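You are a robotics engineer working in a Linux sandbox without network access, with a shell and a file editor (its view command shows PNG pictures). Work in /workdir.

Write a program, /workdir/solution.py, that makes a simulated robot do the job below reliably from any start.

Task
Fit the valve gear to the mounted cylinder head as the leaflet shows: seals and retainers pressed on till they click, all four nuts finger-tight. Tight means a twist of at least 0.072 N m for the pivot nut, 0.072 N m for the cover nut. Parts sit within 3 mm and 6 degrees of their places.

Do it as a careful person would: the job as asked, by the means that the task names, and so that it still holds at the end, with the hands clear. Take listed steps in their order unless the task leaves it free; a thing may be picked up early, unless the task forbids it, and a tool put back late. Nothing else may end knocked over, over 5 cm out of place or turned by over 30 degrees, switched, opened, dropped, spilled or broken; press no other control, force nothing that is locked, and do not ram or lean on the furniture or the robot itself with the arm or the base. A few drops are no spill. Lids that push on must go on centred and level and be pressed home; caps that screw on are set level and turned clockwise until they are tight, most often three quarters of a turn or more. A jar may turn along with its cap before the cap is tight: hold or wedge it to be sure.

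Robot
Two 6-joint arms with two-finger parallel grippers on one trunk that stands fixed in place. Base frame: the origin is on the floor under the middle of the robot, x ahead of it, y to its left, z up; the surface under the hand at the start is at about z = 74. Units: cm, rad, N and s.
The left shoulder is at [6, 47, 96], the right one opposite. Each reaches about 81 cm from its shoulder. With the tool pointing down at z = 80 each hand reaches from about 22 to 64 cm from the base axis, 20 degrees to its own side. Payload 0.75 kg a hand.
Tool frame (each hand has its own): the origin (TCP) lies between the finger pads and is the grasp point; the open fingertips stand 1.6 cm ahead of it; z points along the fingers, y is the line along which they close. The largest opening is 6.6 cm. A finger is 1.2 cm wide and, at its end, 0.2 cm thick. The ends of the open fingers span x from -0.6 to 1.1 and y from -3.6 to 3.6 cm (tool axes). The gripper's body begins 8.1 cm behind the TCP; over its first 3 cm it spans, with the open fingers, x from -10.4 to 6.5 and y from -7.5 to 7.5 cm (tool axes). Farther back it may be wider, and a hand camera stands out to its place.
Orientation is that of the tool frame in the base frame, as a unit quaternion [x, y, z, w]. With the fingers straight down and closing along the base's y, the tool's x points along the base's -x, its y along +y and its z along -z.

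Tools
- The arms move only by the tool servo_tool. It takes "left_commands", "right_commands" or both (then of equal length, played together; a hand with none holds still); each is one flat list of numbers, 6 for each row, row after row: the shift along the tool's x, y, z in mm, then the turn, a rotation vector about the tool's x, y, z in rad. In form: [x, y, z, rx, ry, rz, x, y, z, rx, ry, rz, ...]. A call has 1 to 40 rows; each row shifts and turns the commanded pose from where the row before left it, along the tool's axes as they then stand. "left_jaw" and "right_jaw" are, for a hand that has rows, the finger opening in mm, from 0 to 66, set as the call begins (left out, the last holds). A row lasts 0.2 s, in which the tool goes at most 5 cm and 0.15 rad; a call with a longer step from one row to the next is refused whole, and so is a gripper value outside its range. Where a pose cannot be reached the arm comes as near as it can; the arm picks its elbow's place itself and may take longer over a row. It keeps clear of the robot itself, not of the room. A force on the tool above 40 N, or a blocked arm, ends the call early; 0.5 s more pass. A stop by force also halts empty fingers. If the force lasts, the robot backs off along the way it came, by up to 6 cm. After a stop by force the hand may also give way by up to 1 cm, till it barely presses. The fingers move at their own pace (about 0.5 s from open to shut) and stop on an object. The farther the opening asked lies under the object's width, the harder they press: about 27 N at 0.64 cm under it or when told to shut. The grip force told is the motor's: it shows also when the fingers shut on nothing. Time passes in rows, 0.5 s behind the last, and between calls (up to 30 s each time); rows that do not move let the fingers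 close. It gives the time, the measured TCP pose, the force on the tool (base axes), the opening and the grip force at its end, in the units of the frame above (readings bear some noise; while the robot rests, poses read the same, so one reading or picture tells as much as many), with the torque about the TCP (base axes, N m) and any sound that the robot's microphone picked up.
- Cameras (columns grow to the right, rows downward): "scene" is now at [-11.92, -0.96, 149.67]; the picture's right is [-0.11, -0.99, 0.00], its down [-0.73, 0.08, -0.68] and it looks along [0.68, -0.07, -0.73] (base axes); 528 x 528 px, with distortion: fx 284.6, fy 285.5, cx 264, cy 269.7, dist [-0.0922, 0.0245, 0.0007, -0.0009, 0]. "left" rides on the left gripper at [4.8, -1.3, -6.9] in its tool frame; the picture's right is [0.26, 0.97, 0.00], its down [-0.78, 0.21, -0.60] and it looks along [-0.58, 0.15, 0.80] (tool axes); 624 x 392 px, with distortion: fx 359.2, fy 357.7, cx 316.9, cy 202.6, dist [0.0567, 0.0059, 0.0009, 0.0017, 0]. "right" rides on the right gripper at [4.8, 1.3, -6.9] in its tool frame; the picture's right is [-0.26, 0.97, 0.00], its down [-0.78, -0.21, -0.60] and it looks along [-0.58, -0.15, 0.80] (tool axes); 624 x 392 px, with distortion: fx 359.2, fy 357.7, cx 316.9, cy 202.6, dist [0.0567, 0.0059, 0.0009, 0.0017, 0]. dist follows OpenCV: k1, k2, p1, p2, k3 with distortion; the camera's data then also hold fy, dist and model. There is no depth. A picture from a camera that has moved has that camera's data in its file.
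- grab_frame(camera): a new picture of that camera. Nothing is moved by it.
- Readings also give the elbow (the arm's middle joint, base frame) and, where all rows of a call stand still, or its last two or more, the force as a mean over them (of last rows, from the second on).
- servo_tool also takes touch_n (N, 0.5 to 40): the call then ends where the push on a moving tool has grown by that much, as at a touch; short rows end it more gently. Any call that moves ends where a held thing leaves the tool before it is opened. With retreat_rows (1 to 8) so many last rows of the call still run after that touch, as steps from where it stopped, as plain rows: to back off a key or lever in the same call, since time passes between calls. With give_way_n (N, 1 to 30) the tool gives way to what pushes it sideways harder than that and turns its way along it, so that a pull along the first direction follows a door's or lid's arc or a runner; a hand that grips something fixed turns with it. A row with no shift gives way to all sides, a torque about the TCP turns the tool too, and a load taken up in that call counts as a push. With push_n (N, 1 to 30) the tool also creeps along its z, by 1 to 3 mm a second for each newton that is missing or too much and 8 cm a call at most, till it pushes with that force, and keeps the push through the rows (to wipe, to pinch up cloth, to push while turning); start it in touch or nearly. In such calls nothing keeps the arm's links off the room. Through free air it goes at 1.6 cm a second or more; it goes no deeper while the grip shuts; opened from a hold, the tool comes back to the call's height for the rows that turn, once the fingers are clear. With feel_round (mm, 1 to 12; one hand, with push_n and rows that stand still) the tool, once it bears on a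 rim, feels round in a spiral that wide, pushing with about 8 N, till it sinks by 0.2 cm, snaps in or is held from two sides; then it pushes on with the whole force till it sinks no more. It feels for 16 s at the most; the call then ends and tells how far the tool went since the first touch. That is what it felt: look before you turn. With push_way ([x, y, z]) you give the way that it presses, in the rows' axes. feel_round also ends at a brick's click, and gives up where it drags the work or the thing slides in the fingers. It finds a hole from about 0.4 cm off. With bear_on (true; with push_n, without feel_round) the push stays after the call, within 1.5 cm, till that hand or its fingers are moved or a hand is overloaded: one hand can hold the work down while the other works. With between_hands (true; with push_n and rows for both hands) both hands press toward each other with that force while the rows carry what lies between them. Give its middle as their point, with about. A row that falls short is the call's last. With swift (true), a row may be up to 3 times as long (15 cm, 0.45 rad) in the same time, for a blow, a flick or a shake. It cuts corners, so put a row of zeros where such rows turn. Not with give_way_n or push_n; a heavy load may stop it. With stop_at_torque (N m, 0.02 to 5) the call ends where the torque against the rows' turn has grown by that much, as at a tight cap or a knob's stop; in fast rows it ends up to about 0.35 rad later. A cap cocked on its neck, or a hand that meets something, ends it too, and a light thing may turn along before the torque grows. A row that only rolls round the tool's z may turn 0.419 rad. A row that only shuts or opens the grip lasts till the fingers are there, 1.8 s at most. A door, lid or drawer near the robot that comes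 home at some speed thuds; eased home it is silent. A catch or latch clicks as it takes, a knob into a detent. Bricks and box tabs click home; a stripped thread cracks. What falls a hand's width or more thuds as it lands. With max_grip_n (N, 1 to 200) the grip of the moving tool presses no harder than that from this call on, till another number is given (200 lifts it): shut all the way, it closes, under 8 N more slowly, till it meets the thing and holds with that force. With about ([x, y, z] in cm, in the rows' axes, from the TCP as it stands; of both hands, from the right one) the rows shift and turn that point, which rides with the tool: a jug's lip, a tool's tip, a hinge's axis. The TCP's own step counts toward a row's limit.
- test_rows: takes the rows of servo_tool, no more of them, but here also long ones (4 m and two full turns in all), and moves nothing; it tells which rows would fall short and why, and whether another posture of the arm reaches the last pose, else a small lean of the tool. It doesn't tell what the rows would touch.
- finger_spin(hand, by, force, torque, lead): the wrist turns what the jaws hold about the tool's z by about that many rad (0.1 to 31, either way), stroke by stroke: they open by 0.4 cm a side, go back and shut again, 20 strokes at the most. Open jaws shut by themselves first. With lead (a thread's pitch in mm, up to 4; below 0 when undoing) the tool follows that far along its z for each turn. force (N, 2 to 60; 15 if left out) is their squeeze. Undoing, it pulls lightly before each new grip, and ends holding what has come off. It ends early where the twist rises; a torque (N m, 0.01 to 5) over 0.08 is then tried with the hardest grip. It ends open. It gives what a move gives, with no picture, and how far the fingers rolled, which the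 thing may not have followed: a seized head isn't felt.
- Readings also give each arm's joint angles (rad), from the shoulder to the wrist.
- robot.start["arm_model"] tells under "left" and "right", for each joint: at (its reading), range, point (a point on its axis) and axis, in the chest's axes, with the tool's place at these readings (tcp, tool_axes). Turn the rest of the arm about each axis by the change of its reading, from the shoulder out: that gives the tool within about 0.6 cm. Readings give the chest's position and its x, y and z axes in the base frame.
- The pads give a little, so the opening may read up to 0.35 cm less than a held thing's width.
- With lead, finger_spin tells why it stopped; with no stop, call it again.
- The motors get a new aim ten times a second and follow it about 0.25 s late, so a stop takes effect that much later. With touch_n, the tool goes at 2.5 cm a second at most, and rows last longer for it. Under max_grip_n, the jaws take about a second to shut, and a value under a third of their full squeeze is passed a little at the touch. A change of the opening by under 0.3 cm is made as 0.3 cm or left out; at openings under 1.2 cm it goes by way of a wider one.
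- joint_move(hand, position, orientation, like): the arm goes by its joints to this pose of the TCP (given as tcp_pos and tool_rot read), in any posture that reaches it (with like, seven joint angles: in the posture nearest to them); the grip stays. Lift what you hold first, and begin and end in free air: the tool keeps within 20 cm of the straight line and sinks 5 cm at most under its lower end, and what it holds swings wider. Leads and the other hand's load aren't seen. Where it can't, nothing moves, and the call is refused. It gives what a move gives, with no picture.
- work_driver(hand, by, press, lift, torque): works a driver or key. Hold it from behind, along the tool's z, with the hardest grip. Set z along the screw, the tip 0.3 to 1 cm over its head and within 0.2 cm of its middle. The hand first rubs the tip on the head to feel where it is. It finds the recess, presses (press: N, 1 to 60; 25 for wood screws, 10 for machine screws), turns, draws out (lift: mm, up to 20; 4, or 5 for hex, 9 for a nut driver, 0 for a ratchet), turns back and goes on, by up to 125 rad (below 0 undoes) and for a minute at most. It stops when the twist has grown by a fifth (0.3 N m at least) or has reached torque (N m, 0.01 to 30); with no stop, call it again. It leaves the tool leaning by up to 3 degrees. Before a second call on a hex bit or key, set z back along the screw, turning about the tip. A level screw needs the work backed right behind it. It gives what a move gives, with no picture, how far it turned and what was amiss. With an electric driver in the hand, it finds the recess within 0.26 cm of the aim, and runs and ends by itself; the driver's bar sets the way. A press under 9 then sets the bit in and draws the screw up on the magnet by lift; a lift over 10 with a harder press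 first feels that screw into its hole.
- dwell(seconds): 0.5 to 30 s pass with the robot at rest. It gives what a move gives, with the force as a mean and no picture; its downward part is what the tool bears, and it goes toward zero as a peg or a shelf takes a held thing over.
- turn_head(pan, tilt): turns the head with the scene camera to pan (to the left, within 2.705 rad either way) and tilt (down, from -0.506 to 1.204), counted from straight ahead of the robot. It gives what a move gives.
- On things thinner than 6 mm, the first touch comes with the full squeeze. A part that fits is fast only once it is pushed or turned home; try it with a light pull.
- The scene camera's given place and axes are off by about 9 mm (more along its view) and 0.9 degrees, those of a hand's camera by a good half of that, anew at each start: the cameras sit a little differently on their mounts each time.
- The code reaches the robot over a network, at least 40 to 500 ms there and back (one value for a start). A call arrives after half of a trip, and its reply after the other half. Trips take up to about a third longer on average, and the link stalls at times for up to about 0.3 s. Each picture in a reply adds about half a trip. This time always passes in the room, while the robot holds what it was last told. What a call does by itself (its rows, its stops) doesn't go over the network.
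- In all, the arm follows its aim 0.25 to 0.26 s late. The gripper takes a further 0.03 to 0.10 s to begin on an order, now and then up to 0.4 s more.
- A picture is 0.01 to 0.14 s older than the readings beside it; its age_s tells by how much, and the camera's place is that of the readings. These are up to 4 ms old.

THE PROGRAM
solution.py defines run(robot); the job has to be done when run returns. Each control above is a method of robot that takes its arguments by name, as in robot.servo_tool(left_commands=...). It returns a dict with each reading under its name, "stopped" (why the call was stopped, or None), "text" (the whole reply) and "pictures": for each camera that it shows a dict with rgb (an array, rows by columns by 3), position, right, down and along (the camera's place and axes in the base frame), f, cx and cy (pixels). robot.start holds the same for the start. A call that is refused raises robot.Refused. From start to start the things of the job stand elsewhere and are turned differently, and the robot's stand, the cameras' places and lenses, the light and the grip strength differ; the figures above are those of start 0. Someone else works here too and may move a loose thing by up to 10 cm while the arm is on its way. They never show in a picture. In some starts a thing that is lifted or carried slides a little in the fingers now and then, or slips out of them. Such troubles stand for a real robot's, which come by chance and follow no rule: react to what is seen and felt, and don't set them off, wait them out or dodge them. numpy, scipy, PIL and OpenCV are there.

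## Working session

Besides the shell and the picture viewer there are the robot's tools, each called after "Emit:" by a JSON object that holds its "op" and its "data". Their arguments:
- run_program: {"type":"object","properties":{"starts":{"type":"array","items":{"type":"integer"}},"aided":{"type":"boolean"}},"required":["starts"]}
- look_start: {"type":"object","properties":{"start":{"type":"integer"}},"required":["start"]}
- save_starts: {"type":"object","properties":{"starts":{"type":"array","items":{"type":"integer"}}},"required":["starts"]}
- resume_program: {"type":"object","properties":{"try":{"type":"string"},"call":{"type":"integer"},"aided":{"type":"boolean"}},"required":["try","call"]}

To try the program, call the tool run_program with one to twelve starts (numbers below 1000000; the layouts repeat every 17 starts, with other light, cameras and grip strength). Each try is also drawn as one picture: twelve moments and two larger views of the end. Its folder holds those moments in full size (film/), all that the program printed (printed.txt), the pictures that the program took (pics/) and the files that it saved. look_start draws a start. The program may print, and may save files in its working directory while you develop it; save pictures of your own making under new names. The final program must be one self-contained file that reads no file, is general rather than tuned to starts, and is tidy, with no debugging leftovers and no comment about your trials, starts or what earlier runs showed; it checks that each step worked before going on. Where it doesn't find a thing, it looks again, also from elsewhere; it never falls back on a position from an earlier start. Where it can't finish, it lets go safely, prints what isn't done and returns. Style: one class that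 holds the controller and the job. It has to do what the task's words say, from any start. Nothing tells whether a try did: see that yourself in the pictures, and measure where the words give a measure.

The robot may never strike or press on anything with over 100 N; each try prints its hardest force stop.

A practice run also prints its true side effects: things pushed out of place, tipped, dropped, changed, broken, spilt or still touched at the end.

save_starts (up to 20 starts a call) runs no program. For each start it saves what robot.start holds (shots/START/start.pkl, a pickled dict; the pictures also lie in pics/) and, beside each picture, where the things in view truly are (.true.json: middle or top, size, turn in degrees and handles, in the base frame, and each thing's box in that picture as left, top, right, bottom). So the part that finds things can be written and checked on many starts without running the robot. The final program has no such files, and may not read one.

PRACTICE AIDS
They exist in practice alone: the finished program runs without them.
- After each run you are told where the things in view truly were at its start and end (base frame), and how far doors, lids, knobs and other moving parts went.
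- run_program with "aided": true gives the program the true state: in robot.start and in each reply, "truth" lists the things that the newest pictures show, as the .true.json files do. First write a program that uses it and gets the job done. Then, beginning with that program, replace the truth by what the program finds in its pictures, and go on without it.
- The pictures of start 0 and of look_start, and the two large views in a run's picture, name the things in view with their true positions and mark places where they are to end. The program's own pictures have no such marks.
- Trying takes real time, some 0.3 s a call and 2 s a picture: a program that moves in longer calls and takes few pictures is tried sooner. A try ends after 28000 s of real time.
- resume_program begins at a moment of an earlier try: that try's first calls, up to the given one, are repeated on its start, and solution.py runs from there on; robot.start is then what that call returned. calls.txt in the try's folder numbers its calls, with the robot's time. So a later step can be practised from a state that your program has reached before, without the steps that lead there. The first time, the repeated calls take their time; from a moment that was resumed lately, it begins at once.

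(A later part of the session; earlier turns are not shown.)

```bash
cd /workdir && cat src/b_view.py && cat dev/common.py dev/kin.py dev/lib0.py
```

```text
# ---------------------------------------------------------------------------- pictures

class View:
    """A picture without distortion (a hand's is also turned upright) and its camera's pose."""

    def __init__(self, picture, upright=True):
        rgb = np.asarray(picture["rgb"])
        height, width = rgb.shape[:2]
        self.f, self.centre = float(picture["f"]), np.array([picture["cx"], picture["cy"]], float)
        lens = np.array([[self.f, 0, self.centre[0]], [0, picture.get("fy", self.f), self.centre[1]], [0, 0, 1]])
        plain = np.array([[self.f, 0, self.centre[0]], [0, self.f, self.centre[1]], [0, 0, 1]])
        maps = cv2.initUndistortRectifyMap(lens, np.array(picture.get("dist", np.zeros(5)), float), None, plain,
                                           (width, height), cv2.CV_32FC1)
        axes = Rotation.from_matrix(np.array([picture["right"], picture["down"], picture["along"]]).T).as_matrix()
        if upright:
            maps = [np.ascontiguousarray(m[::-1, ::-1]) for m in maps]
            self.centre = np.array([width - 1, height - 1]) - self.centre
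            axes = axes * [-1, -1, 1]
        self.rgb = cv2.remap(rgb.astype(np.float32), maps[0], maps[1], cv2.INTER_CUBIC,
                             borderMode=cv2.BORDER_REPLICATE).clip(0, 255)
        self.valid = (maps[0] > 2) & (maps[0] < width - 3) & (maps[1] > 2) & (maps[1] < height - 3)
        self.smooth = cv2.GaussianBlur(self.rgb, (0, 0), 0.6)
        self.size = np.array([width, height])
        self.read = self.pose = pose(picture["position"], axes=axes)
        self.fingers = []

    def project(self, points):
        local = apply(inv(self.pose), points)
        return local[..., :2] / np.maximum(local[..., 2:], 0.3) * self.f + self.centre

    def rays(self, pixels):
        flat = (np.asarray(pixels, float) - self.centre) / self.f
        return np.concatenate([flat, np.ones_like(flat[..., :1])], -1) @ self.pose[:3, :3].T

    def on_plane(self, pixels, z):
        rays = self.rays(pixels)
        return self.pose[:3, 3] + rays * ((z - self.pose[2, 3]) / np.minimum(rays[..., 2:], -1e-3))

    def inside(self, pixels):
        spots = np.round(pixels).astype(int)
        within = np.all((spots >= 0) & (spots < self.size), -1)
        spots = spots.clip(0, self.size - 1)
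        return within & self.valid[spots[..., 1], spots[..., 0]]

    def colours(self, pixels, image=None):
        pixels = np.asarray(pixels, np.float32)
        grid = pixels.reshape(-1, pixels.shape[-2], 2)
        out = cv2.remap(self.smooth if image is None else image, grid[..., 0], grid[..., 1], cv2.INTER_CUBIC,
                        borderMode=cv2.BORDER_REPLICATE)
        return out.reshape(*pixels.shape[:-1], -1)

    def sees(self, points, others=(), margin=0.06):
        """Which points lie in the picture, clear of the fingers and of the other (shape, pose) pairs."""
        seen = self.inside(self.project(points)) & ((points - self.pose[:3, 3]) @ self.pose[:3, 2] > 1)
        blockers = [(shape, self.pose @ place, margin) for shape, place in self.fingers]
        for shape, place, grow in blockers + [(shape, place, -0.012) for shape, place in others]:
            back, index = inv(place), np.flatnonzero(seen)
            seen[index] = ~shape.hides(apply(back, self.pose[:3, 3]), apply(back, points[index]), grow)
        return seen


class Outline:
    """The edges of a shape that a view shows, and how they move in it with the shape's pose."""

    def __init__(self, view, shape, place, others=(), margin=0.06):
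        eye = apply(inv(place), view.pose[:3, 3])
        to_eye = eye - shape.points
        rim = np.sum(to_eye * shape.first, 1) * np.sum(to_eye * shape.second, 1) < 0
        index = np.flatnonzero(rim | shape.crease)
        index = index[view.sees(apply(place, shape.points[index]), [(shape, place), *others], margin)]
        self.view, self.index, self.rim = view, index, rim[index]
        points, steps = apply(place, shape.points[index]), shape.steps[index] @ place[:3, :3].T
        self.pixels = view.project(points)
        along = view.project(points + steps / 2) - view.project(points - steps / 2)
        self.weights = np.minimum(np.linalg.norm(along, axis=1) / 4, 1) * np.where(self.rim, 1.0, 0.6)
        self.along = unit(along)
        self.normals = self.along[:, ::-1] * [1, -1]
        local = apply(inv(view.pose), points)
        rate = np.c_[self.normals, -np.sum(self.normals * local[:, :2], 1) / local[:, 2]] * view.f / local[:, 2:]
        rate = rate @ view.pose[:3, :3].T
        self.jacobian = np.c_[rate, np.cross(points - place[:3, 3], rate)]

    def candidates(self, reach, keep=5):
        """For each sample, where the picture has edges along its normal, and how clear they are."""
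        offsets = np.arange(-reach - 1, reach + 1.01, 0.5)
        lines = self.pixels[:, None] + self.normals[:, None] * offsets[:, None]
        profile = np.mean([self.view.colours(lines + self.along[:, None] * side) for side in (-1.3, 0, 1.3)], 0)
        slope = np.linalg.norm(profile[:, 2:] - profile[:, :-2], axis=2)
        left, mid, right = slope[:, :-2], slope[:, 1:-1], slope[:, 2:]
        clear = mid / (1.6 + 0.03 * profile[:, 2:-2].mean(2))
        clear = np.where((mid > left) & (mid >= right), clear ** 2 / (1 + clear ** 2), 0)
        spots = offsets[2:-2] + 0.25 * ((left - right) / np.minimum(left - 2 * mid + right, -1e-6)).clip(-1, 1)
        best = np.argsort(-mid * (clear > 0), 1)[:, :keep]
        strength = np.take_along_axis(mid, best, 1)
        return (np.take_along_axis(spots, best, 1),
                np.take_along_axis(clear, best, 1) * (strength / np.maximum(strength[:, :1], 1e-6)) ** 0.25)


def match(spots, clear, moved, width):
    """Each sample's share of belief in the edges near it, and their mean offset."""
    belief = clear * np.exp(-0.5 * ((spots - moved[..., None]) / width) ** 2)
    total = belief.sum(-1)
    return total / (total + 0.25), np.sum(belief * spots, -1) / (total + 1e-12), belief.max(-1)


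class Fit:
    """A shape's pose as a picture shows it, kept near a prior pose by the given spreads."""

    def __init__(self, view, shape, prior, spread, others=(), reach=8.0, start=None, tries=24, margin=0.06):
        spread = np.asarray(spread, float)
        cover = np.diag(spread ** 2) if spread.ndim == 1 else spread
        stiffness = np.linalg.inv(cover)
        self.pose, self.score, self.length = prior if start is None else start, 0.0, 0.0
        self.info, self.cover = np.zeros((6, 6)), cover
        for span in (reach, min(reach, 4.0), 2.5):
            edge = Outline(view, shape, self.pose, others, margin)
            self.length = edge.weights.sum()
            if self.length < 3:
                self.score = 0.0
                return
            spots, clear = edge.candidates(span + 1)
            jacobian, home = edge.jacobian, step_between(self.pose, prior)
            weights = edge.weights * min(0.6, 60 / self.length)
            steps = self.seeds(jacobian, edge.weights, cover, span, tries)
            tries = 1
            for width in np.repeat(np.geomspace(max(span / 3.5, 0.9), 0.7, 5), 2):
                share, target, _ = match(spots, clear, steps @ jacobian.T, width)
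                weighted = jacobian * (share * weights / width ** 2)[..., None]
                info = weighted.transpose(0, 2, 1) @ jacobian
                pull = np.einsum("hni,hn->hi", weighted, target) + stiffness @ home
                steps = np.linalg.solve(info + stiffness, pull[..., None])[..., 0]
            agree = match(spots, clear, steps @ jacobian.T, 0.9)[2]
            best = np.argmax(agree @ weights - 0.25 * np.sum((steps - home) @ stiffness * (steps - home), 1))
            self.pose, self.info = nudged(self.pose, steps[best]), info[best]
            self.score = float(agree[best] @ edge.weights / self.length)
        self.cover = np.linalg.inv(self.info + stiffness)
        away = step_between(prior, self.pose)
        self.surprise = math.sqrt(away @ stiffness @ away)

    @staticmethod
    def seeds(jacobian, weights, cover, span, tries):
        """Starting steps that the prior allows and that move the edges by less than the span."""
        motion = jacobian.T @ (jacobian * weights[:, None]) / weights.sum()
        root = np.linalg.cholesky(np.linalg.inv(np.linalg.inv(cover) + motion * 10 / span ** 2))
        steps = np.random.default_rng(0).normal(size=(tries, 6)) @ root.T
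        steps[0] = 0
        return steps


def sweep(view, shape, places, reach, others=(), keep=4):
    """The poses, each shifted across the view by up to reach pixels, at which the edges agree best."""
    if not hasattr(view, "slopes"):
        across, down = (cv2.Sobel(view.smooth, cv2.CV_32F, *order, scale=1 / 8) for order in ((1, 0), (0, 1)))
        floor = 2.5 + 0.04 * view.smooth.mean(2)
        view.slopes = []
        for angle in np.arange(8) * math.pi / 8:
            normal = np.linalg.norm(across * math.cos(angle) + down * math.sin(angle), axis=2) ** 2
            skew = np.linalg.norm(down * math.cos(angle) - across * math.sin(angle), axis=2) ** 2
            slope = cv2.GaussianBlur(cv2.dilate(normal / (normal + 6 * skew + floor ** 2), np.ones((3, 3))), (0, 0), 1.2)
            view.slopes.append(cv2.resize(slope - cv2.blur(slope, (21, 21)) * 0.7, None, fx=0.5, fy=0.5,
                                          interpolation=cv2.INTER_AREA))
    half = int(reach / 2) + 1
    padded = [np.pad(slope, half + 1) for slope in view.slopes]
    found = []
    for place in places:
        edge = Outline(view, shape, place, others)
        total = np.zeros((2 * half + 1, 2 * half + 1), np.float32)
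        bins = np.round(np.arctan2(edge.normals[:, 1], edge.normals[:, 0]) * 8 / math.pi).astype(int) % 8
        for (u, v), k, weight in zip(np.round((edge.pixels - 0.5) / 2).astype(int) + 1, bins, edge.weights):
            total += padded[k][v:v + 2 * half + 1, u:u + 2 * half + 1] * weight
        total /= edge.weights.sum() + 5
        peaks = np.argwhere(total == cv2.dilate(total, np.ones((5, 5))))
        for v, u in sorted(peaks, key=lambda peak: -total[peak[0], peak[1]])[:2]:
            found.append((total[v, u], place, 2.0 * np.array([u - half, v - half])))
    out = []
    for _, place, shift in sorted(found, key=lambda item: -item[0])[:keep]:
        eye, middle = view.pose[:3, 3], apply(place, shape.centre)
        swing = turn(np.cross(unit(middle - eye), unit(view.rays(view.project(middle) + shift))))
        out.append(pose(eye - swing @ eye, axes=swing) @ place)
    return out
import sys,glob,pickle,json
import numpy as np
np.set_printoptions(precision=2,suppress=True,linewidth=200)
def load(g,files):
    for f in files: exec(compile(open('/workdir/src/'+f).read(),'/workdir/src/'+f,'exec'),g)
def shots_of(run): return pickle.load(open(glob.glob(f'/workdir/runs/{run}*')[0]+'/log.pkl','rb'))
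def tile(ims,cols,out):
    import cv2
    H=max(i.shape[0] for i in ims);W=max(i.shape[1] for i in ims)
    ims=[cv2.copyMakeBorder(i,0,H-i.shape[0],0,W-i.shape[1],0) for i in ims]
    while len(ims)%cols: ims.append(ims[0]*0)
    cv2.imwrite(out,np.vstack([np.hstack(ims[i:i+cols]) for i in range(0,len(ims),cols)]))
def draw(view,pix,sc=2,box=None,label='',gamma=1):
    import cv2
    if box is None: box=(0,0,*view.size)
    x0,y0,x1,y1=[int(v) for v in box]; x0=max(x0,0);y0=max(y0,0)
    im=((view.rgb[y0:y1,x0:x1,::-1]/255)**gamma*255).astype(np.uint8); im=cv2.resize(im,None,fx=sc,fy=sc,interpolation=cv2.INTER_CUBIC)
    cols=[(0,0,255),(0,200,0),(255,0,0),(255,0,255),(0,200,255)]
    for k,P in enumerate(pix):
        for u,v in P:
            a,b=int(round((u-x0+.5)*sc-.5)),int(round((v-y0+.5)*sc-.5))
            if 0<=a<im.shape[1]-1 and 0<=b<im.shape[0]-1: im[b:b+(2 if sc>2.5 else 1),a:a+(2 if sc>2.5 else 1)]=cols[k%5]
    cv2.putText(im,label,(4,14),0,.45,(0,255,255),1)
    return im
import numpy as np
from scipy.spatial.transform import Rotation as Rot
IDX=[0,1,3,4,5,6]
def rotm(v): return Rot.from_rotvec(v).as_matrix()
class Kin:
    def __init__(s,m,chest=(0,0,96)):
        s.q0=np.array(m['at'])[IDX]; s.pt=np.array(m['point'])[IDX]+chest; s.ax=np.array(m['axis'])[IDX]; s.ax/=np.linalg.norm(s.ax,axis=1)[:,None]
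        s.p=np.array(m['tcp'])+chest; s.R=Rot.from_matrix(np.array(m['tool_axes']).T).as_matrix(); s.lim=np.array(m['range'])[IDX]
    def fk(s,q,full=False):
        R=np.eye(3);t=np.zeros(3);P=[];A=[]
        for j in range(6):
            P.append(R@s.pt[j]+t);A.append(R@s.ax[j])
            Rj=rotm(s.ax[j]*(q[j]-s.q0[j])); t=R@(s.pt[j]-Rj@s.pt[j])+t; R=R@Rj
        p=R@s.p+t
        if full: return p,R@s.R,np.array(P),np.array(A)
        return p,R@s.R
    def jac(s,q):
        p,R,P,A=s.fk(q,True); return np.vstack([np.cross(A,p-P).T,A.T])
    def ik(s,p,R,q):
        q=np.array(q,float)
        for i in range(30):
            p0,R0=s.fk(q); e=np.r_[p-p0,Rot.from_matrix(R@R0.T).as_rotvec()]
            d=np.linalg.solve(s.jac(q),e); q+=d*min(1,.3/max(abs(d).max(),1e-9))
            if abs(d).max()<1e-7: break
        return q
import numpy as np, pickle
from scipy.spatial.transform import Rotation as Rot
DOWN=np.diag([-1.,1,-1])
SH={'left':np.array([6,47,96.]),'right':np.array([6,-47,96.])}
def tilt(deg,yaw=0,flip=False):
    R=Rot.from_euler('z',yaw,degrees=True).as_matrix()@Rot.from_euler('y',-deg,degrees=True).as_matrix()@DOWN
    return R@np.diag([-1.,-1,1]) if flip else R
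def radial(h,p):
    d=np.array(p[:2])-SH[h][:2]; return np.degrees(np.arctan2(d[1],d[0]))
def reach(h,p,R): return np.linalg.norm(np.array(p)-20*R[:,2]-SH[h])
class B:
    def __init__(s,robot):
        s.robot=robot; s.r=robot.start; s.log=[]; s.shots=[]
    def call(s,name,**kw):
        r=getattr(s.robot,name)(**kw)
        if 'clock' in r: s.r=r
        s.log.append((name,kw,{k:v for k,v in r.items() if k!='pictures'}))
        return r
    def pose(s,h):
        r=s.r; return np.array(r[h+'_tcp_pos']),Rot.from_quat(r[h+'_tool_rot']).as_matrix()
    def rows(s,p0,R0,p,R,v=3,w=.12):
        rv=Rot.from_matrix(R0.T@R).as_rotvec()
        n=int(max(np.linalg.norm(p-p0)/v,np.linalg.norm(rv)/w))+1
        rows=[];Rc=R0
        for i in range(n):
            rows+=list(Rc.T@(p-p0)/n*10)+list(rv/n); Rc=Rc@Rot.from_rotvec(rv/n).as_matrix()
        return [float(x) for x in rows]
    def go(s,h,p,R,jaw=None,v=3,quiet=False,**kw):
        p0,R0=s.pose(h); p=np.array(p,float)
        kw[h+'_commands']=s.rows(p0,R0,p,R,v)
        if jaw is not None: kw[h+'_jaw']=jaw
        s.call('servo_tool',**kw)
        p1,R1=s.pose(h)
        if not quiet: print('go',h,np.round(p,2),'reach %.1f'%reach(h,p,R),'err',np.round(p1-p,2),np.round(np.degrees(Rot.from_matrix(R1@R.T).as_rotvec()),2),s.r['stopped'],s.r['clock'],'F',s.r[h+'_contact_force'],'w',s.r[h+'_grip_width'])
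    def rel(s,h,d,n=1,still=0,**kw):
        p0,R0=s.pose(h)
        kw[h+'_commands']=[float(x) for x in (list(R0.T@np.array(d,float)*10/n)+[0,0,0])*n+[0]*6*still]
        s.call('servo_tool',**kw); p1,R1=s.pose(h)
        print('rel',h,d,'moved',np.round(p1-p0,2),np.round(np.degrees(Rot.from_matrix(R1@R0.T).as_rotvec()),2),'at',p1,s.r['stopped'],s.r['clock'],'F',s.r[h+'_contact_force'],'w',s.r[h+'_grip_width'])
    def jaw(s,h,w,n=3,**kw):
        kw[h+'_commands']=[0.]*6*n; kw[h+'_jaw']=w
        s.call('servo_tool',**kw); print('jaw',h,w,s.r[h+'_grip_width'],s.r[h+'_finger_force'],s.r['stopped'])
    def shot(s,c,tag=''):
        r=s.call('grab_frame',camera=c); p=dict(r['pictures'][c]); p['cam']=c; p['tag']=tag; p['truth']=r.get('truth'); p['r']={k:v for k,v in s.r.items() if k not in('pictures','truth')}
        s.shots.append(p); return p
    def save(s):
        pickle.dump((s.log,s.shots),open('log.pkl','wb'))
```

```bash
cd /workdir && cat dev/pfit.py dev/fingfit.py dev/headfit.py dev/headfit2.py dev/err2.py dev/ms.py solution.py; head -c 3000 dev/layouts.txt
```

```text
def pfit(make,g,views,places,fixed=(),spans=(6,5,4,3,3,2,2,2),prior=None,others=None,gw=20,verbose=True):
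    """g: dict of params; places: list of model poses (one per view, refined in place)."""
    keys=[k for k in g if k not in fixed]; n=len(keys); m=len(views); p0=[p.copy() for p in places]
    for span in spans:
        S=make(g); dP=[]
        for k in keys:
            for d in(1e-4,-1e-4):
                S2=make({**g,k:g[k]+d})
                if len(S2.points)==len(S.points):break
            dP.append((S2.points-S.points)/d)
        H=np.zeros((n+6*m,)*2); b=np.zeros(n+6*m); ss=sw=0
        for i,v in enumerate(views):
            e=Outline(v,S,places[i],others[i] if others else ())
            if len(e.index)<5: continue
            spots,clear=e.candidates(span+1); share,t,_=match(spots,clear,np.zeros(len(spots)),span/2.5)
            rate=e.jacobian[:,:3]@places[i][:3,:3]
            J=np.c_[np.array([np.sum(rate*d[e.index],1) for d in dP]).T,e.jacobian]; w=share*e.weights
            ix=np.r_[np.arange(n),n+6*i+np.arange(6)]; H[np.ix_(ix,ix)]+=J.T@(J*w[:,None]); b[ix]+=J.T@(w*t); ss+=(w*t*t).sum(); sw+=w.sum()
        H[:n,:n]+=np.eye(n)*gw
        for i in range(m):
            P=np.diag(1/np.array(prior if prior is not None else [3,3,3,.3,.3,.3])**2); s=slice(n+6*i,n+6*i+6); H[s,s]+=P; b[s]+=P@step_between(places[i],p0[i])
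        d=np.linalg.solve(H,b)
        for j,k in enumerate(keys): g[k]+=d[j]
        for i in range(m): places[i]=nudged(places[i],d[n+6*i:n+6*i+6])
    sd=np.sqrt(np.diag(np.linalg.inv(H)))
    if verbose: print('rms %.2f n %d'%(np.sqrt(ss/sw),sw),' '.join('%s=%.3f'%(k,g[k])+('?' if sd[j]>.03 else '') for j,k in enumerate(keys)))
    return g
def finger_shape(w,full=True):
    def ring(s,y0,a,b,bo,t,z,dz=0): return [(a,s*(w/2+y0),z+dz),(b,s*(w/2+y0),z),(bo,s*(w/2+y0+t),z),(a,s*(w/2+y0+t),z+dz)]
    out=[]
    for s in(1,-1):
        out.append(Solid(ring(s,0,-.56,.56,.56,.16,1.6,-.07),ring(s,.4,-.58,1.43,1.41,1.6,-2.6),edges='ls'))
        if full: out.append(Solid(ring(s,.37,-.6,1.45,1.45,1.65,-2.55),ring(s,.45,-.7,2.5,2.5,2.6,-4.2),edges='')); out.append(Solid(ring(s,.45,-.7,2.5,2.5,2.6,-4.2),ring(s,.45,-1.5,2.5,2.5,2.8,-8),edges=''))
    return Shape(out,gap=.12)
def hand_view(p,M):
    v=View(p); h=p['cam']; v.fingers=[(finger_shape(p['r'][h+'_grip_width']),inv(M[h]))]; return v
import sys; sys.path.insert(0,'/workdir/dev')
from common import *
load(globals(),['a_geom.py','b_view.py'])
from scipy.optimize import least_squares
log,shots=shots_of('005')
def finger(g,s,w):
    xa,xb,t0,Xa,Xb,T1,dy,gap,dz,Xo=g
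    def ring(a,b,t,z,y0,bo,z2): return [(a,s*(w/2+y0),z2),(b,s*(w/2+y0),z),(bo,s*(w/2+y0+t),z),(a,s*(w/2+y0+t),z2)]
    return Solid(ring(xa,xb,t0,1.6,gap,xb,1.6+dz),ring(Xa,Xb,T1,-2.6,gap+dy,Xo,-2.6),edges='ls')
def shape(g,w): return Shape([finger(g,1,w),finger(g,-1,w)],gap=.12)
idx=[14,15,16,17,18,19,31,32,33,34,35,36]
V=[View(shots[i]) for i in idx]; W=[shots[i]['r'][shots[i]['cam']+'_grip_width'] for i in idx]
def mount(s):
    al=unit(np.array([-.577,-.154*s,.802])); rt=unit(np.array([-.256*s,.967,0])); rt=unit(rt-al*(rt@al))
    return pose([4.8,1.3*s,-6.9],axes=np.array([-rt,-np.cross(al,rt),al]).T)
g=np.array([-.51,.51,.16,-.6,1.5,1.65,.33,0,0,1.35]); M={'right':mount(1),'left':mount(-1)}
for h,k in (('right',0),('left',6)):
    v=V[k]; v.pose=M[h].copy(); S=shape(g,W[k])
    best=max((Fit(v,S,np.eye(4),[.5,.5,.5,.01,.01,.01],start=p,reach=10) for p in sweep(v,S,[pose([0,0,z]) for z in(-.6,-.3,0,.3,.6)],40)),key=lambda f:f.score)
    M[h]=inv(best.pose)@M[h]; print(h,best.score,M[h][:3,3])
for it,span in enumerate([8,6,4,3,3,2,2,2]):
    J=[];r=[];w=[]
    for v,wd,i in zip(V,W,idx):
        h=shots[i]['cam']; v.pose=M[h]; S=shape(g,wd); e=Outline(v,S,np.eye(4)); spots,clear=e.candidates(span+1)
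        share,t,_=match(spots,clear,np.zeros(len(spots)),span/2.5); Jg=[]
        for k in range(len(g)):
            for d in(1e-4,-1e-4):
                g2=g.copy();g2[k]+=d;S2=shape(g2,wd)
                if len(S2.points)==len(S.points):break
            Jg.append(np.sum((v.project(S2.points[e.index])-e.pixels)*e.normals,1)/d)
        Z=np.zeros_like(e.jacobian); J.append(np.c_[np.array(Jg).T,e.jacobian if h=='right' else Z,Z if h=='right' else e.jacobian]); r.append(t); w.append(share*e.weights*np.where(e.rim,1,.2))
    J=np.vstack(J);r=np.concatenate(r);w=np.concatenate(w)
    H=J.T@(J*w[:,None]); b=J.T@(w*r)
    for o,h,s in((10,'right',1),(16,'left',-1)):
        e0=step_between(np.eye(4),M[h]@inv(mount(s))); P=np.diag([1,1,1,3e4,3e4,3e4]); H[o:o+6,o:o+6]+=P; b[o:o+6]+=P@e0
    a=np.zeros(22);a[:2]=1; H+=1e5*np.outer(a,a); b+=1e5*a*(0-g[0]-g[1]); H[:10,:10]+=np.eye(10)*3
    d=np.linalg.solve(H,b); g+=d[:10]
    M['right']=inv(nudged(np.eye(4),d[10:16]))@M['right']; M['left']=inv(nudged(np.eye(4),d[16:]))@M['left']
    print(g.round(3),'rms',np.sqrt((w*r*r).sum()/w.sum()).round(2),w.sum().round())
for h,s in(('right',1),('left',-1)): print(h,M[h][:3,3],np.degrees(step_between(mount(s),M[h])[3:]))
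pickle.dump(M,open('dev/mount0.pkl','wb'))
tile([draw(v,[Outline(v,shape(g,wd),np.eye(4)).pixels],1.5,(120,110,520,310),gamma=.6) for v,wd in list(zip(V,W))[::2]],3,'dev/a.png')
import sys; sys.path.insert(0,'/workdir/dev')
from common import *
load(globals(),['a_geom.py','b_view.py','../dev/pfit.py'])
log,shots=shots_of('004'); M=pickle.load(open('dev/mount0.pkl','rb')); ba=pickle.load(open('dev/ba0.pkl','rb'))
def post(x,y,r,z0,z1,top=None,edges='lhs',holes=()): return prism(circle(r,x,y),z0,z1,holes,edges=edges,top=None if top is None else circle(top,x,y))
def make(g):
    G=type('G',(),g); S=[]
    S.append(prism(rounded(G.px0,G.px1,G.py),0,G.pz))
    S.append(prism(rounded(G.fx0,G.fx1,G.fy,G.fr,3),G.fz-G.ft,G.fz,edges='h'))
    S.append(prism(rounded(G.fx0,G.fx1,G.fy,G.fr,3),G.pz+.5,G.fz-G.ft,edges=''))
    S.append(prism(rounded(G.ox0,G.ox1,G.oy,G.orr,3),G.fz,G.floor,[prism(circle(G.hr,G.hx,s*G.y),G.fz,G.floor,edges='h') for s in(1,-1)],edges='l'))
    S.append(prism(rounded(G.ox0,G.ox1,G.oy,G.orr,3),G.floor,G.rim,[rounded(G.ox0+G.wall,G.ox1-G.wall,G.oy-G.wall,G.ir,3)],edges='hs'))
    S.append(post(G.bx,0,G.br,G.floor,G.bz))
    for s in(1,-1):
        y=s*G.y
        S+=[post(0,s*G.cy,G.lr,G.lz0,G.rim),post(0,s*G.cy,G.cr,G.rim,G.ctz,edges='ls'),post(0,s*G.cy,G.ctr,G.ctz,G.cz-G.cc,edges='ls'),post(0,s*G.cy,G.ctr,G.cz-G.cc,G.cz,G.ctop,'hs')]
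        S+=[post(G.rx,y,G.rcr,G.floor,G.rcz),post(G.rx,y,G.rr,G.rcz,G.rsz),post(G.rx,y,G.rtr,G.rsz,G.rz-G.cc,edges='s'),post(G.rx,y,G.rtr,G.rz-G.cc,G.rz,G.rtop,'hs')]
        S+=[post(G.sx,y,G.sbr,G.floor,G.sbz),post(G.sx,y,G.sr,G.sbz,G.ssz),post(G.sx,y,G.str,G.ssz,G.sz-G.sc,edges='s'),post(G.sx,y,G.str,G.sz-G.sc,G.sz,G.stop,'hs')]
        S+=[prism(circle(G.nr,x,s*G.ny,6) if not G.rot else circle(G.nr,0,0,6)[:,::-1]+[x,s*G.ny],G.pz,G.nz) for x in(G.nx0,G.nx1)]
    return Shape(S,gap=.17)
g=dict(px0=-6,px1=7,py=7.5,pz=1.0,fx0=-5.6,fx1=6.0,fy=5.8,fr=2.2,fz=7.2,ft=.2,ox0=-5,ox1=5,oy=5,orr=1.8,floor=8.4,rim=9.2,wall=.6,ir=1.2,hr=.37,hx=2.8,y=2.2,bx=2.8,br=.7,bz=9.2,
 cy=5.7,lr=.8,lz0=7.8,cr=.33,ctz=15,ctr=.36,cz=16,cc=.1,ctop=.27,rx=.4,rcr=.7,rcz=9.2,rr=.45,rsz=12.3,rtr=.33,rz=14.05,rtop=.24,sx=-2.3,sbr=.65,sbz=8.7,sr=.27,ssz=11.2,str=.22,sz=12.4,sc=.08,stop=.14,nr=.58,ny=6.5,nx0=-5,nx1=6,nz=1.4,rot=0)
names='018 020 022 025 027 029 032 034 037'.split()+'045 047 049 052 054 056 059 061 064 066'.split()
V=[hand_view(p,M) for p in shots[6:15]+shots[17:27]]; H0=pose([45,-3,74]); 
if __name__=='__main__':
    sel=[]
    for i,n in enumerate(names):
        k=[k for k in ba if k.startswith(n)]
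        if k: V[i].pose=ba[k[0]]; sel.append(i)
    P=[H0.copy() for i in sel]
    pfit(make,g,[V[i] for i in sel],P,fixed=['cy','cz','rot'],spans=(8,8,6,6,5,4,3,3))
    S=make(g)
    for i,p in zip(sel,P): V[i].pose=H0@inv(p)@V[i].pose
    for i,v in enumerate(V):
        if i in sel: continue
        j=min(sel,key=lambda j:abs(j-i)+100*((j<9)!=(i<9))); v.pose=V[j].pose@inv(V[j].read)@v.read if 0 else v.read@inv(V[j].read)@V[j].pose
        f=max((Fit(v,S,H0,[2,2,2,.05,.05,.05],start=p,reach=10) for p in sweep(v,S,[H0],40)),key=lambda f:f.score); print(names[i],round(f.score,2),end='; '); v.pose=H0@inv(f.pose)@v.pose
    P=[H0.copy() for v in V]
    pfit(make,g,V,P,fixed=['cy','cz','rot'],spans=(6,5,4,3,3,2,2,2)); S=make(g)
    for v,p in zip(V,P): v.pose=H0@inv(p)@v.pose
    pickle.dump((g,[v.pose for v in V]),open('dev/head0.pkl','wb'))
    tile([draw(V[i],[Outline(V[i],S,H0).pixels],2.6,(130,90,490,392),names[i]) for i in(2,9,13,18)],2,'dev/a.png')
import sys; sys.path.insert(0,'/workdir/dev')
exec(open('/workdir/dev/headfit.py').read().split("if __name__")[0].replace("G.orr,3),G.fz,G.floor","G.orr,3),G.lz0,G.floor"))
g,poses=pickle.load(open('dev/head0.pkl','rb'))
for v,p in zip(V,poses): v.pose=p
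g.update(bx=2.4,br=.8,bz=9.25,pz=1.0,nz=1.4,cc=.1,sc=.08,stop=.19,px0=-6.05,px1=6.95,py=7.5)
P=[H0.copy() for v in V]
pfit(make,g,V,P,fixed=['cy','cz','rot'],spans=(4,3,3,2,2,2)); S=make(g)
for v,p in zip(V,P): v.pose=H0@inv(p)@v.pose
pickle.dump((g,[v.pose for v in V]),open('dev/head1.pkl','wb'))
import sys; sys.path.insert(0,'/workdir/dev')
from common import *
load(globals(),['a_geom.py','b_view.py'])
from kin import *
from scipy.optimize import least_squares
log,shots=shots_of('004'); M=pickle.load(open('dev/mount0.pkl','rb')); g,poses=pickle.load(open('dev/head1.pkl','rb'))
st=pickle.load(open('shots/0/start.pkl','rb')); H0=pose([45,-3,74])
KK={h:Kin(st['arm_model'][h]) for h in M}
def mount(s):
    al=unit(np.array([-.577,-.154*s,.802])); rt=unit(np.array([-.256*s,.967,0])); rt=unit(rt-al*(rt@al))
    return pose([4.8,1.3*s,-6.9],axes=np.array([-rt,-np.cross(al,rt),al]).T)
D=[]
for p,C in zip(shots[6:15]+shots[17:27],poses):
    h=p['cam']; r=p['r']; q=np.array(r[h+'_joint angles'])[IDX]; v=View(p); T=pose(r[h+'_tcp_pos'],axes=Rotation.from_quat(r[h+'_tool_rot']).as_matrix())
    D.append([h,q,C,v.read,T])
for h in M:
    N=np.array([step_between(mount(1 if h=='right' else -1),inv(d[4])@d[3]) for d in D if d[0]==h]); print(h,'nominal mount diff',np.median(N,0).round(4),N.std(0).round(4))
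def grav(K,q):
    p,R,P,A=K.fk(q,True); pts=[(P[1]+P[2])/2,(P[2]+P[4])/2,P[4],P[4]+R[:,2]*10-R[:,0]*1.0]; m=[.8,.6,.3,.9]; first=[1,2,3,5]
    return np.array([sum(A[j]@np.cross(x-P[j],[0,0,-9.8*mm])/100 for x,mm,f in zip(pts,m,first) if j<=f) for j in range(6)])
for d in D:
    K=KK[d[0]]; T=d[3]@inv(mount(1 if d[0]=='right' else -1)); d.append(grav(K,d[1]))
def run(flex,base,gain=False,show=False):
    def res(x,pr=True):
        Hd=nudged(H0,np.r_[x[0],x[1],0,0,0,x[2]]); out=[]
        for h,q,C,Cr,T,gq in D:
            o=3+(0 if h=='left' else 30); K=KK[h]; y=x[o:o+30]
            p,R=K.fk(q+y[:6]+flex*y[12:18]*gq+gain*y[24:30]*(q-K.q0)); Tt=pose(p,axes=R)
            if base: S=pose([6,47 if h=='left' else -47,90]); Tt=nudged(S,y[18:24])@inv(S)@Tt
            Cp=Tt@nudged(np.eye(4),y[6:12])@M[h]; Cm=Hd@inv(H0)@C
            e=step_between(Cm@inv(M[h]),Cp@inv(M[h])); out.append(np.r_[e[:3]/.03,e[3:]/.002])
        if not pr: return np.array(out)*[.3,.3,.3,.115,.115,.115]
        pri=np.r_[[1,1,.05],np.tile(np.r_[[.1]*6,[.05]*3,[.005]*3,[.01]*6,[.5]*3,[.01]*3,[.02]*6],2)]
        return np.r_[np.ravel(out),x/pri]
    s=least_squares(res,np.zeros(63)); E=res(s.x,False)
    print('flex',flex,'base',base,'gain',gain,'rms mm/deg',np.sqrt((E**2).mean(0)),'head',s.x[:2],np.degrees(s.x[2]).round(2))
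    for o in(3,33):
        y=s.x[o:o+30]; print('   off',np.degrees(y[:6]),'mount',y[6:9],np.degrees(y[9:12]),'flex',np.degrees(y[12:18]),'base',y[18:21],np.degrees(y[21:24]),'gain%',y[24:]*100)
    if show: print(E)
run(0,0);run(1,0);run(0,1);run(1,1,show=True);run(1,1,True)
print(np.array([d[5] for d in D])[[0,4,6,8,9,15,18]])
import sys,cv2,numpy as np,pickle,glob
# usage: ms.py run out cols scale crop idx...   (upright shots from log.pkl)
run,out,cols,sc,crop=sys.argv[1],sys.argv[2],int(sys.argv[3]),float(sys.argv[4]),sys.argv[5]
log,shots=pickle.load(open(glob.glob(f'/workdir/runs/{run}*')[0]+'/log.pkl','rb'))
idx=[]
for a in sys.argv[6:]: idx+=list(range(int(a.split('-')[0]),int(a.split('-')[-1])+1))
ims=[]
for i in idx:
    im=shots[i]['rgb'][::-1,::-1,::-1]
    if crop!='-': x0,y0,x1,y1=map(int,crop.split(',')); im=im[y0:y1,x0:x1]
    im=cv2.resize(im,None,fx=sc,fy=sc,interpolation=cv2.INTER_CUBIC if sc>1 else cv2.INTER_AREA)
    cv2.putText(im,'%d %s'%(i,shots[i]['tag']),(5,15),0,.5,(0,255,255),1); ims.append(im)
while len(ims)%cols: ims.append(ims[0]*0)
cv2.imwrite(out,np.vstack([np.hstack(ims[i:i+cols]) for i in range(0,len(ims),cols)]))
import sys; sys.path.insert(0,'/workdir/dev')
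from lib0 import *
def run(robot):
    b=B(robot)
    def look(h,tag,P,t,y,dist=12):
        R=tilt(t,y); s=1 if h=='right' else -1
        al=R@np.array([-.58,-.15*s,.8]); cam=np.array(P)-al*dist
        p=cam-R@np.array([4.8,1.3*s,-6.9])
        p0,R0=b.pose(h)
        if np.linalg.norm(p0[:2]-p[:2])>5:
            b.go(h,[*p0[:2],max(p0[2],91)],R0,quiet=True); b.go(h,[*p[:2],max(p[2],91)],R,quiet=True)
        b.go(h,p,R,quiet=True); b.shot(h,tag)
    b.go('left',[25,35,110],tilt(0),quiet=True)
    for tag,P,views in [('plate',[32.9,-32.7,74.5],[(-25,0,14),(10,30,15),(15,100,15)]),('rocker',[32.1,-10.5,74.5],[(-20,60,13),(10,20,14),(15,100,14)]),
        ('ret',[24.7,-36.7,74.5],[(-25,0,12),(25,20,16)]),('spring',[39.3,-17.7,75.5],[(0,20,13),(25,20,15)]),('gasket',[47.6,-27,74.8],[(-20,20,18),(10,0,19),(10,70,19)]),('cnut',[55.9,-16.1,74.5],[(15,20,14)])]:
        for t,y,d in views: look('right',tag,P,t,y,d)
    b.go('right',[45,-25,95],tilt(20,20),quiet=True)
    b.go('right',[55,-8,97],tilt(40,20),quiet=True)
    for w in [66,50,36,24,13,6,0]:
        b.jaw('right',w); b.shot('right','jaw%d'%w)
    b.jaw('right',66)
    b.go('right',[25,-35,110],tilt(0),quiet=True)
    for tag,P,views in [('seal',[36.9,26.8,74.4],[(-20,0,11),(20,0,14)]),('pnut',[30.3,20.6,74.6],[(-10,-30,11),(20,-30,14)]),('rods',[35.5,19,80],[(10,-10,20),(20,-60,20)]),('cover',[45.6,18.8,79],[(-15,-30,20),(10,0,24),(10,-80,22),(15,-30,24)])]:
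        for t,y,d in views: look('left',tag,P,t,y,d)
    b.go('left',[35,25,100],tilt(10,-20),quiet=True)
    b.go('left',[55,8,97],tilt(40,-20),quiet=True)
    for w in [66,50,36,24,13,6,0]:
        b.jaw('left',w); b.shot('left','jaw%d'%w)
    b.jaw('left',66)
    b.go('left',[32,12,96],tilt(0,0),quiet=True)
    b.go('right',[30,-12,104],tilt(55,80),quiet=True); b.shot('right','grip')
    b.go('left',[32,12,96],tilt(0,-90),quiet=True); b.shot('right','grip')
    b.go('left',[32,12,96],tilt(0,0),jaw=13,quiet=True)
    b.go('right',[31,-3,100],tilt(55,80),quiet=True); b.shot('right','grip')
    b.go('left',[32,12,96],tilt(0,-90),quiet=True); b.shot('right','grip')
    b.go('left',[32,12,96],tilt(0,85),quiet=True); b.shot('right','grip')
    b.save()
== start 0 [27.75, 8.62, 107.9] [27.63, -22.22, 114.55] [-0.108, 0.822] [-11.92  -0.96 149.67] 284.6 (528, 528, 3) 359.2 (392, 624, 3) [0.01, -0.03, 96.0]
    cork gasket [47.6, -27.0, 74.6] [13.2, 10.0, 0.2] -92.0 4 {}
    cover nut [40.4, 7.4, 74.5] [1.8, 1.8, 1.0] 50.0 0 {}
    cover nut [55.9, -16.1, 74.5] [1.8, 1.8, 1.0] -88.0 0 {}
    guide plate [32.9, -32.7, 74.8] [6.6, 4.3, 1.6] 180.0 0 {}
    pivot nut [30.3, 20.6, 74.6] [1.4, 1.6, 1.2] -176.0 0 {}
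    pivot nut [51.7, 8.1, 74.6] [1.4, 1.6, 1.2] 44.0 0 {}
    push rod [35.5, 17.0, 79.8] [0.6, 0.6, 10.9] -90.0 0 {}
    push rod [35.5, 21.0, 79.8] [0.6, 0.6, 10.9] -90.0 0 {}
    rocker arm [25.1, -30.4, 74.5] [1.7, 6.3, 1.0] 128.0 0 {}
    rocker arm [32.1, -10.5, 74.5] [1.7, 6.3, 1.0] -69.0 0 {}
    rocker cover [45.6, 18.8, 77.5] [13.2, 10.0, 7.0] 89.0 0 {}
    spring retainer [24.7, -36.7, 74.4] [2.4, 2.4, 0.9] -62.0 0 {}
    spring retainer [30.5, 2.7, 74.4] [2.4, 2.4, 0.9] -173.0 0 {}
    stem seal [36.9, 26.8, 74.4] [1.3, 1.3, 0.9] 13.0 0 {}
    valve spring [29.8, 29.0, 75.5] [2.3, 2.3, 3.0] 35.0 0 {}
    valve spring [39.3, -17.7, 75.5] [2.3, 2.3, 3.0] -2.0 0 {}
== start 1 [31.23, 27.87, 115.34] [28.92, 0.86, 102.34] [0.19, 0.977] [-13.02   1.48 148.38] 226.4 (528, 528, 3) 359.2 (392, 624, 3) [-0.01, 0.0, 95.99]
    cork gasket [53.8, 4.4, 74.6] [13.2, 10.0, 0.2] -90.0 4 {}
    cover nut [36.6, 5.5, 74.5] [1.8, 1.8, 1.0] 160.0 0 {}
    guide plate [41.6, -10.4, 74.8] [6.6, 4.3, 1.6] 54.0 0 {}
    pivot nut [31.6, 50.8, 74.6] [1.4, 1.6, 1.2] -122.0 0 {}
    pivot nut [53.1, 36.5, 74.6] [1.4, 1.6, 1.2] -144.0 0 {}
    push rod [40.5, 42.0, 79.8] [0.6, 0.6, 10.9] -90.0 0 {}
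    push rod [40.5, 46.0, 79.8] [0.6, 0.6, 10.9] -90.0 0 {}
    rocker arm [43.0, 12.3, 74.5] [1.7, 6.3, 1.0] 61.0 0 {}
    rocker arm [61.1, 20.9, 74.5] [1.7, 6.3, 1.0] -22.0 0 {}
    rocker cover [58.9, 55.0, 77.5] [13.2, 10.0, 7.0] 114.0 0 {}
    spring retainer [33.8, 0.2, 74.4] [2.4, 2.4, 0.9] -149.0 0 {}
    spring retainer [37.3, 23.1, 74.4] [2.4, 2.4, 0.9] -61.0 0 {}
    stem seal [38.2, 30.5, 74.4] [1.3, 1.3, 0.9] -51.0 0 {}
    stem seal [43.6, 51.2, 74.4] [1.3, 1.3, 0.9] -107.0 0 {}
    valve spring [51.9, 42.9, 75.5] [2.3, 2.3, 3.0] -59.0 0 {}
    valve spring [56.6, 32.2, 75.5] [2.3, 2.3, 3.0] -82.0 0 {}
== start 2 [32.3, 14.45, 102.51] [26.38, -11.93, 107.23] [0.047, 0.75] [-11.5    0.44 150.31] 275.0 (528, 528, 3) 359.2 (392, 624, 3) [-0.01, -0.0, 95.99]
    cork gasket [57.5, -20.3, 74.8] [13.2, 10.0, 0.2] -90.0 7 {}
    cover nut [48.1, -5.7, 74.5] [1.8, 1.8, 1.0] 26.0 0 {}
    guide plate [41.8, -31.5, 74.8] [6.6, 4.3, 1.6] 102.0 0 {}
    pivot nut [34.1, 22.8, 74.6] [1.4, 1.6, 1.2] -113.0 0 {}
    pivot nut [55.4, 14.8, 74.6] [1.4, 1.6, 1.2] -173.0 0 {}
    push rod [45.5, 22.0, 79.8] [0.6, 0.6, 10.9] -90.0 0 {}
    push rod [45.5, 26.0, 79.8] [0.6, 0.6, 10.9] -90.0 0 {}
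    rocker arm [37.8, 4.5, 74.5] [1.7, 6.3, 1.0] -4.0 0 {}
    rocker arm [51.4, -30.7, 74.5] [1.7, 6.3, 1.0] -79.0 0 {}
    r
```

View /workdir/start0/pics/000_scene.png

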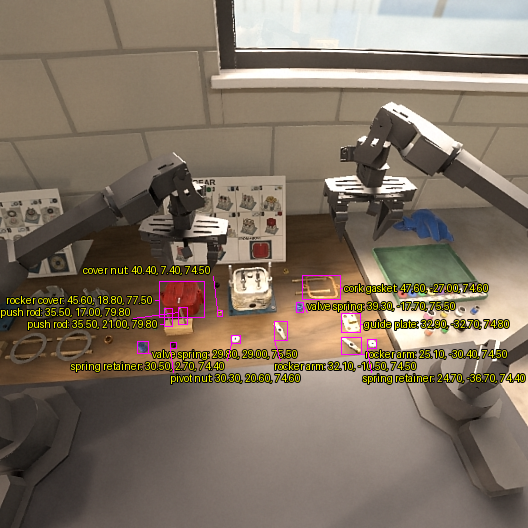

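```bash
cd /workdir && python dev/ms.py 005 dev/a.png 3 1.6 130,90,500,392 0-5 && python dev/ms.py 005 dev/b.png 3 2.4 190,130,440,330 6 7 9 13 21-24
```

```text
(no output)
```

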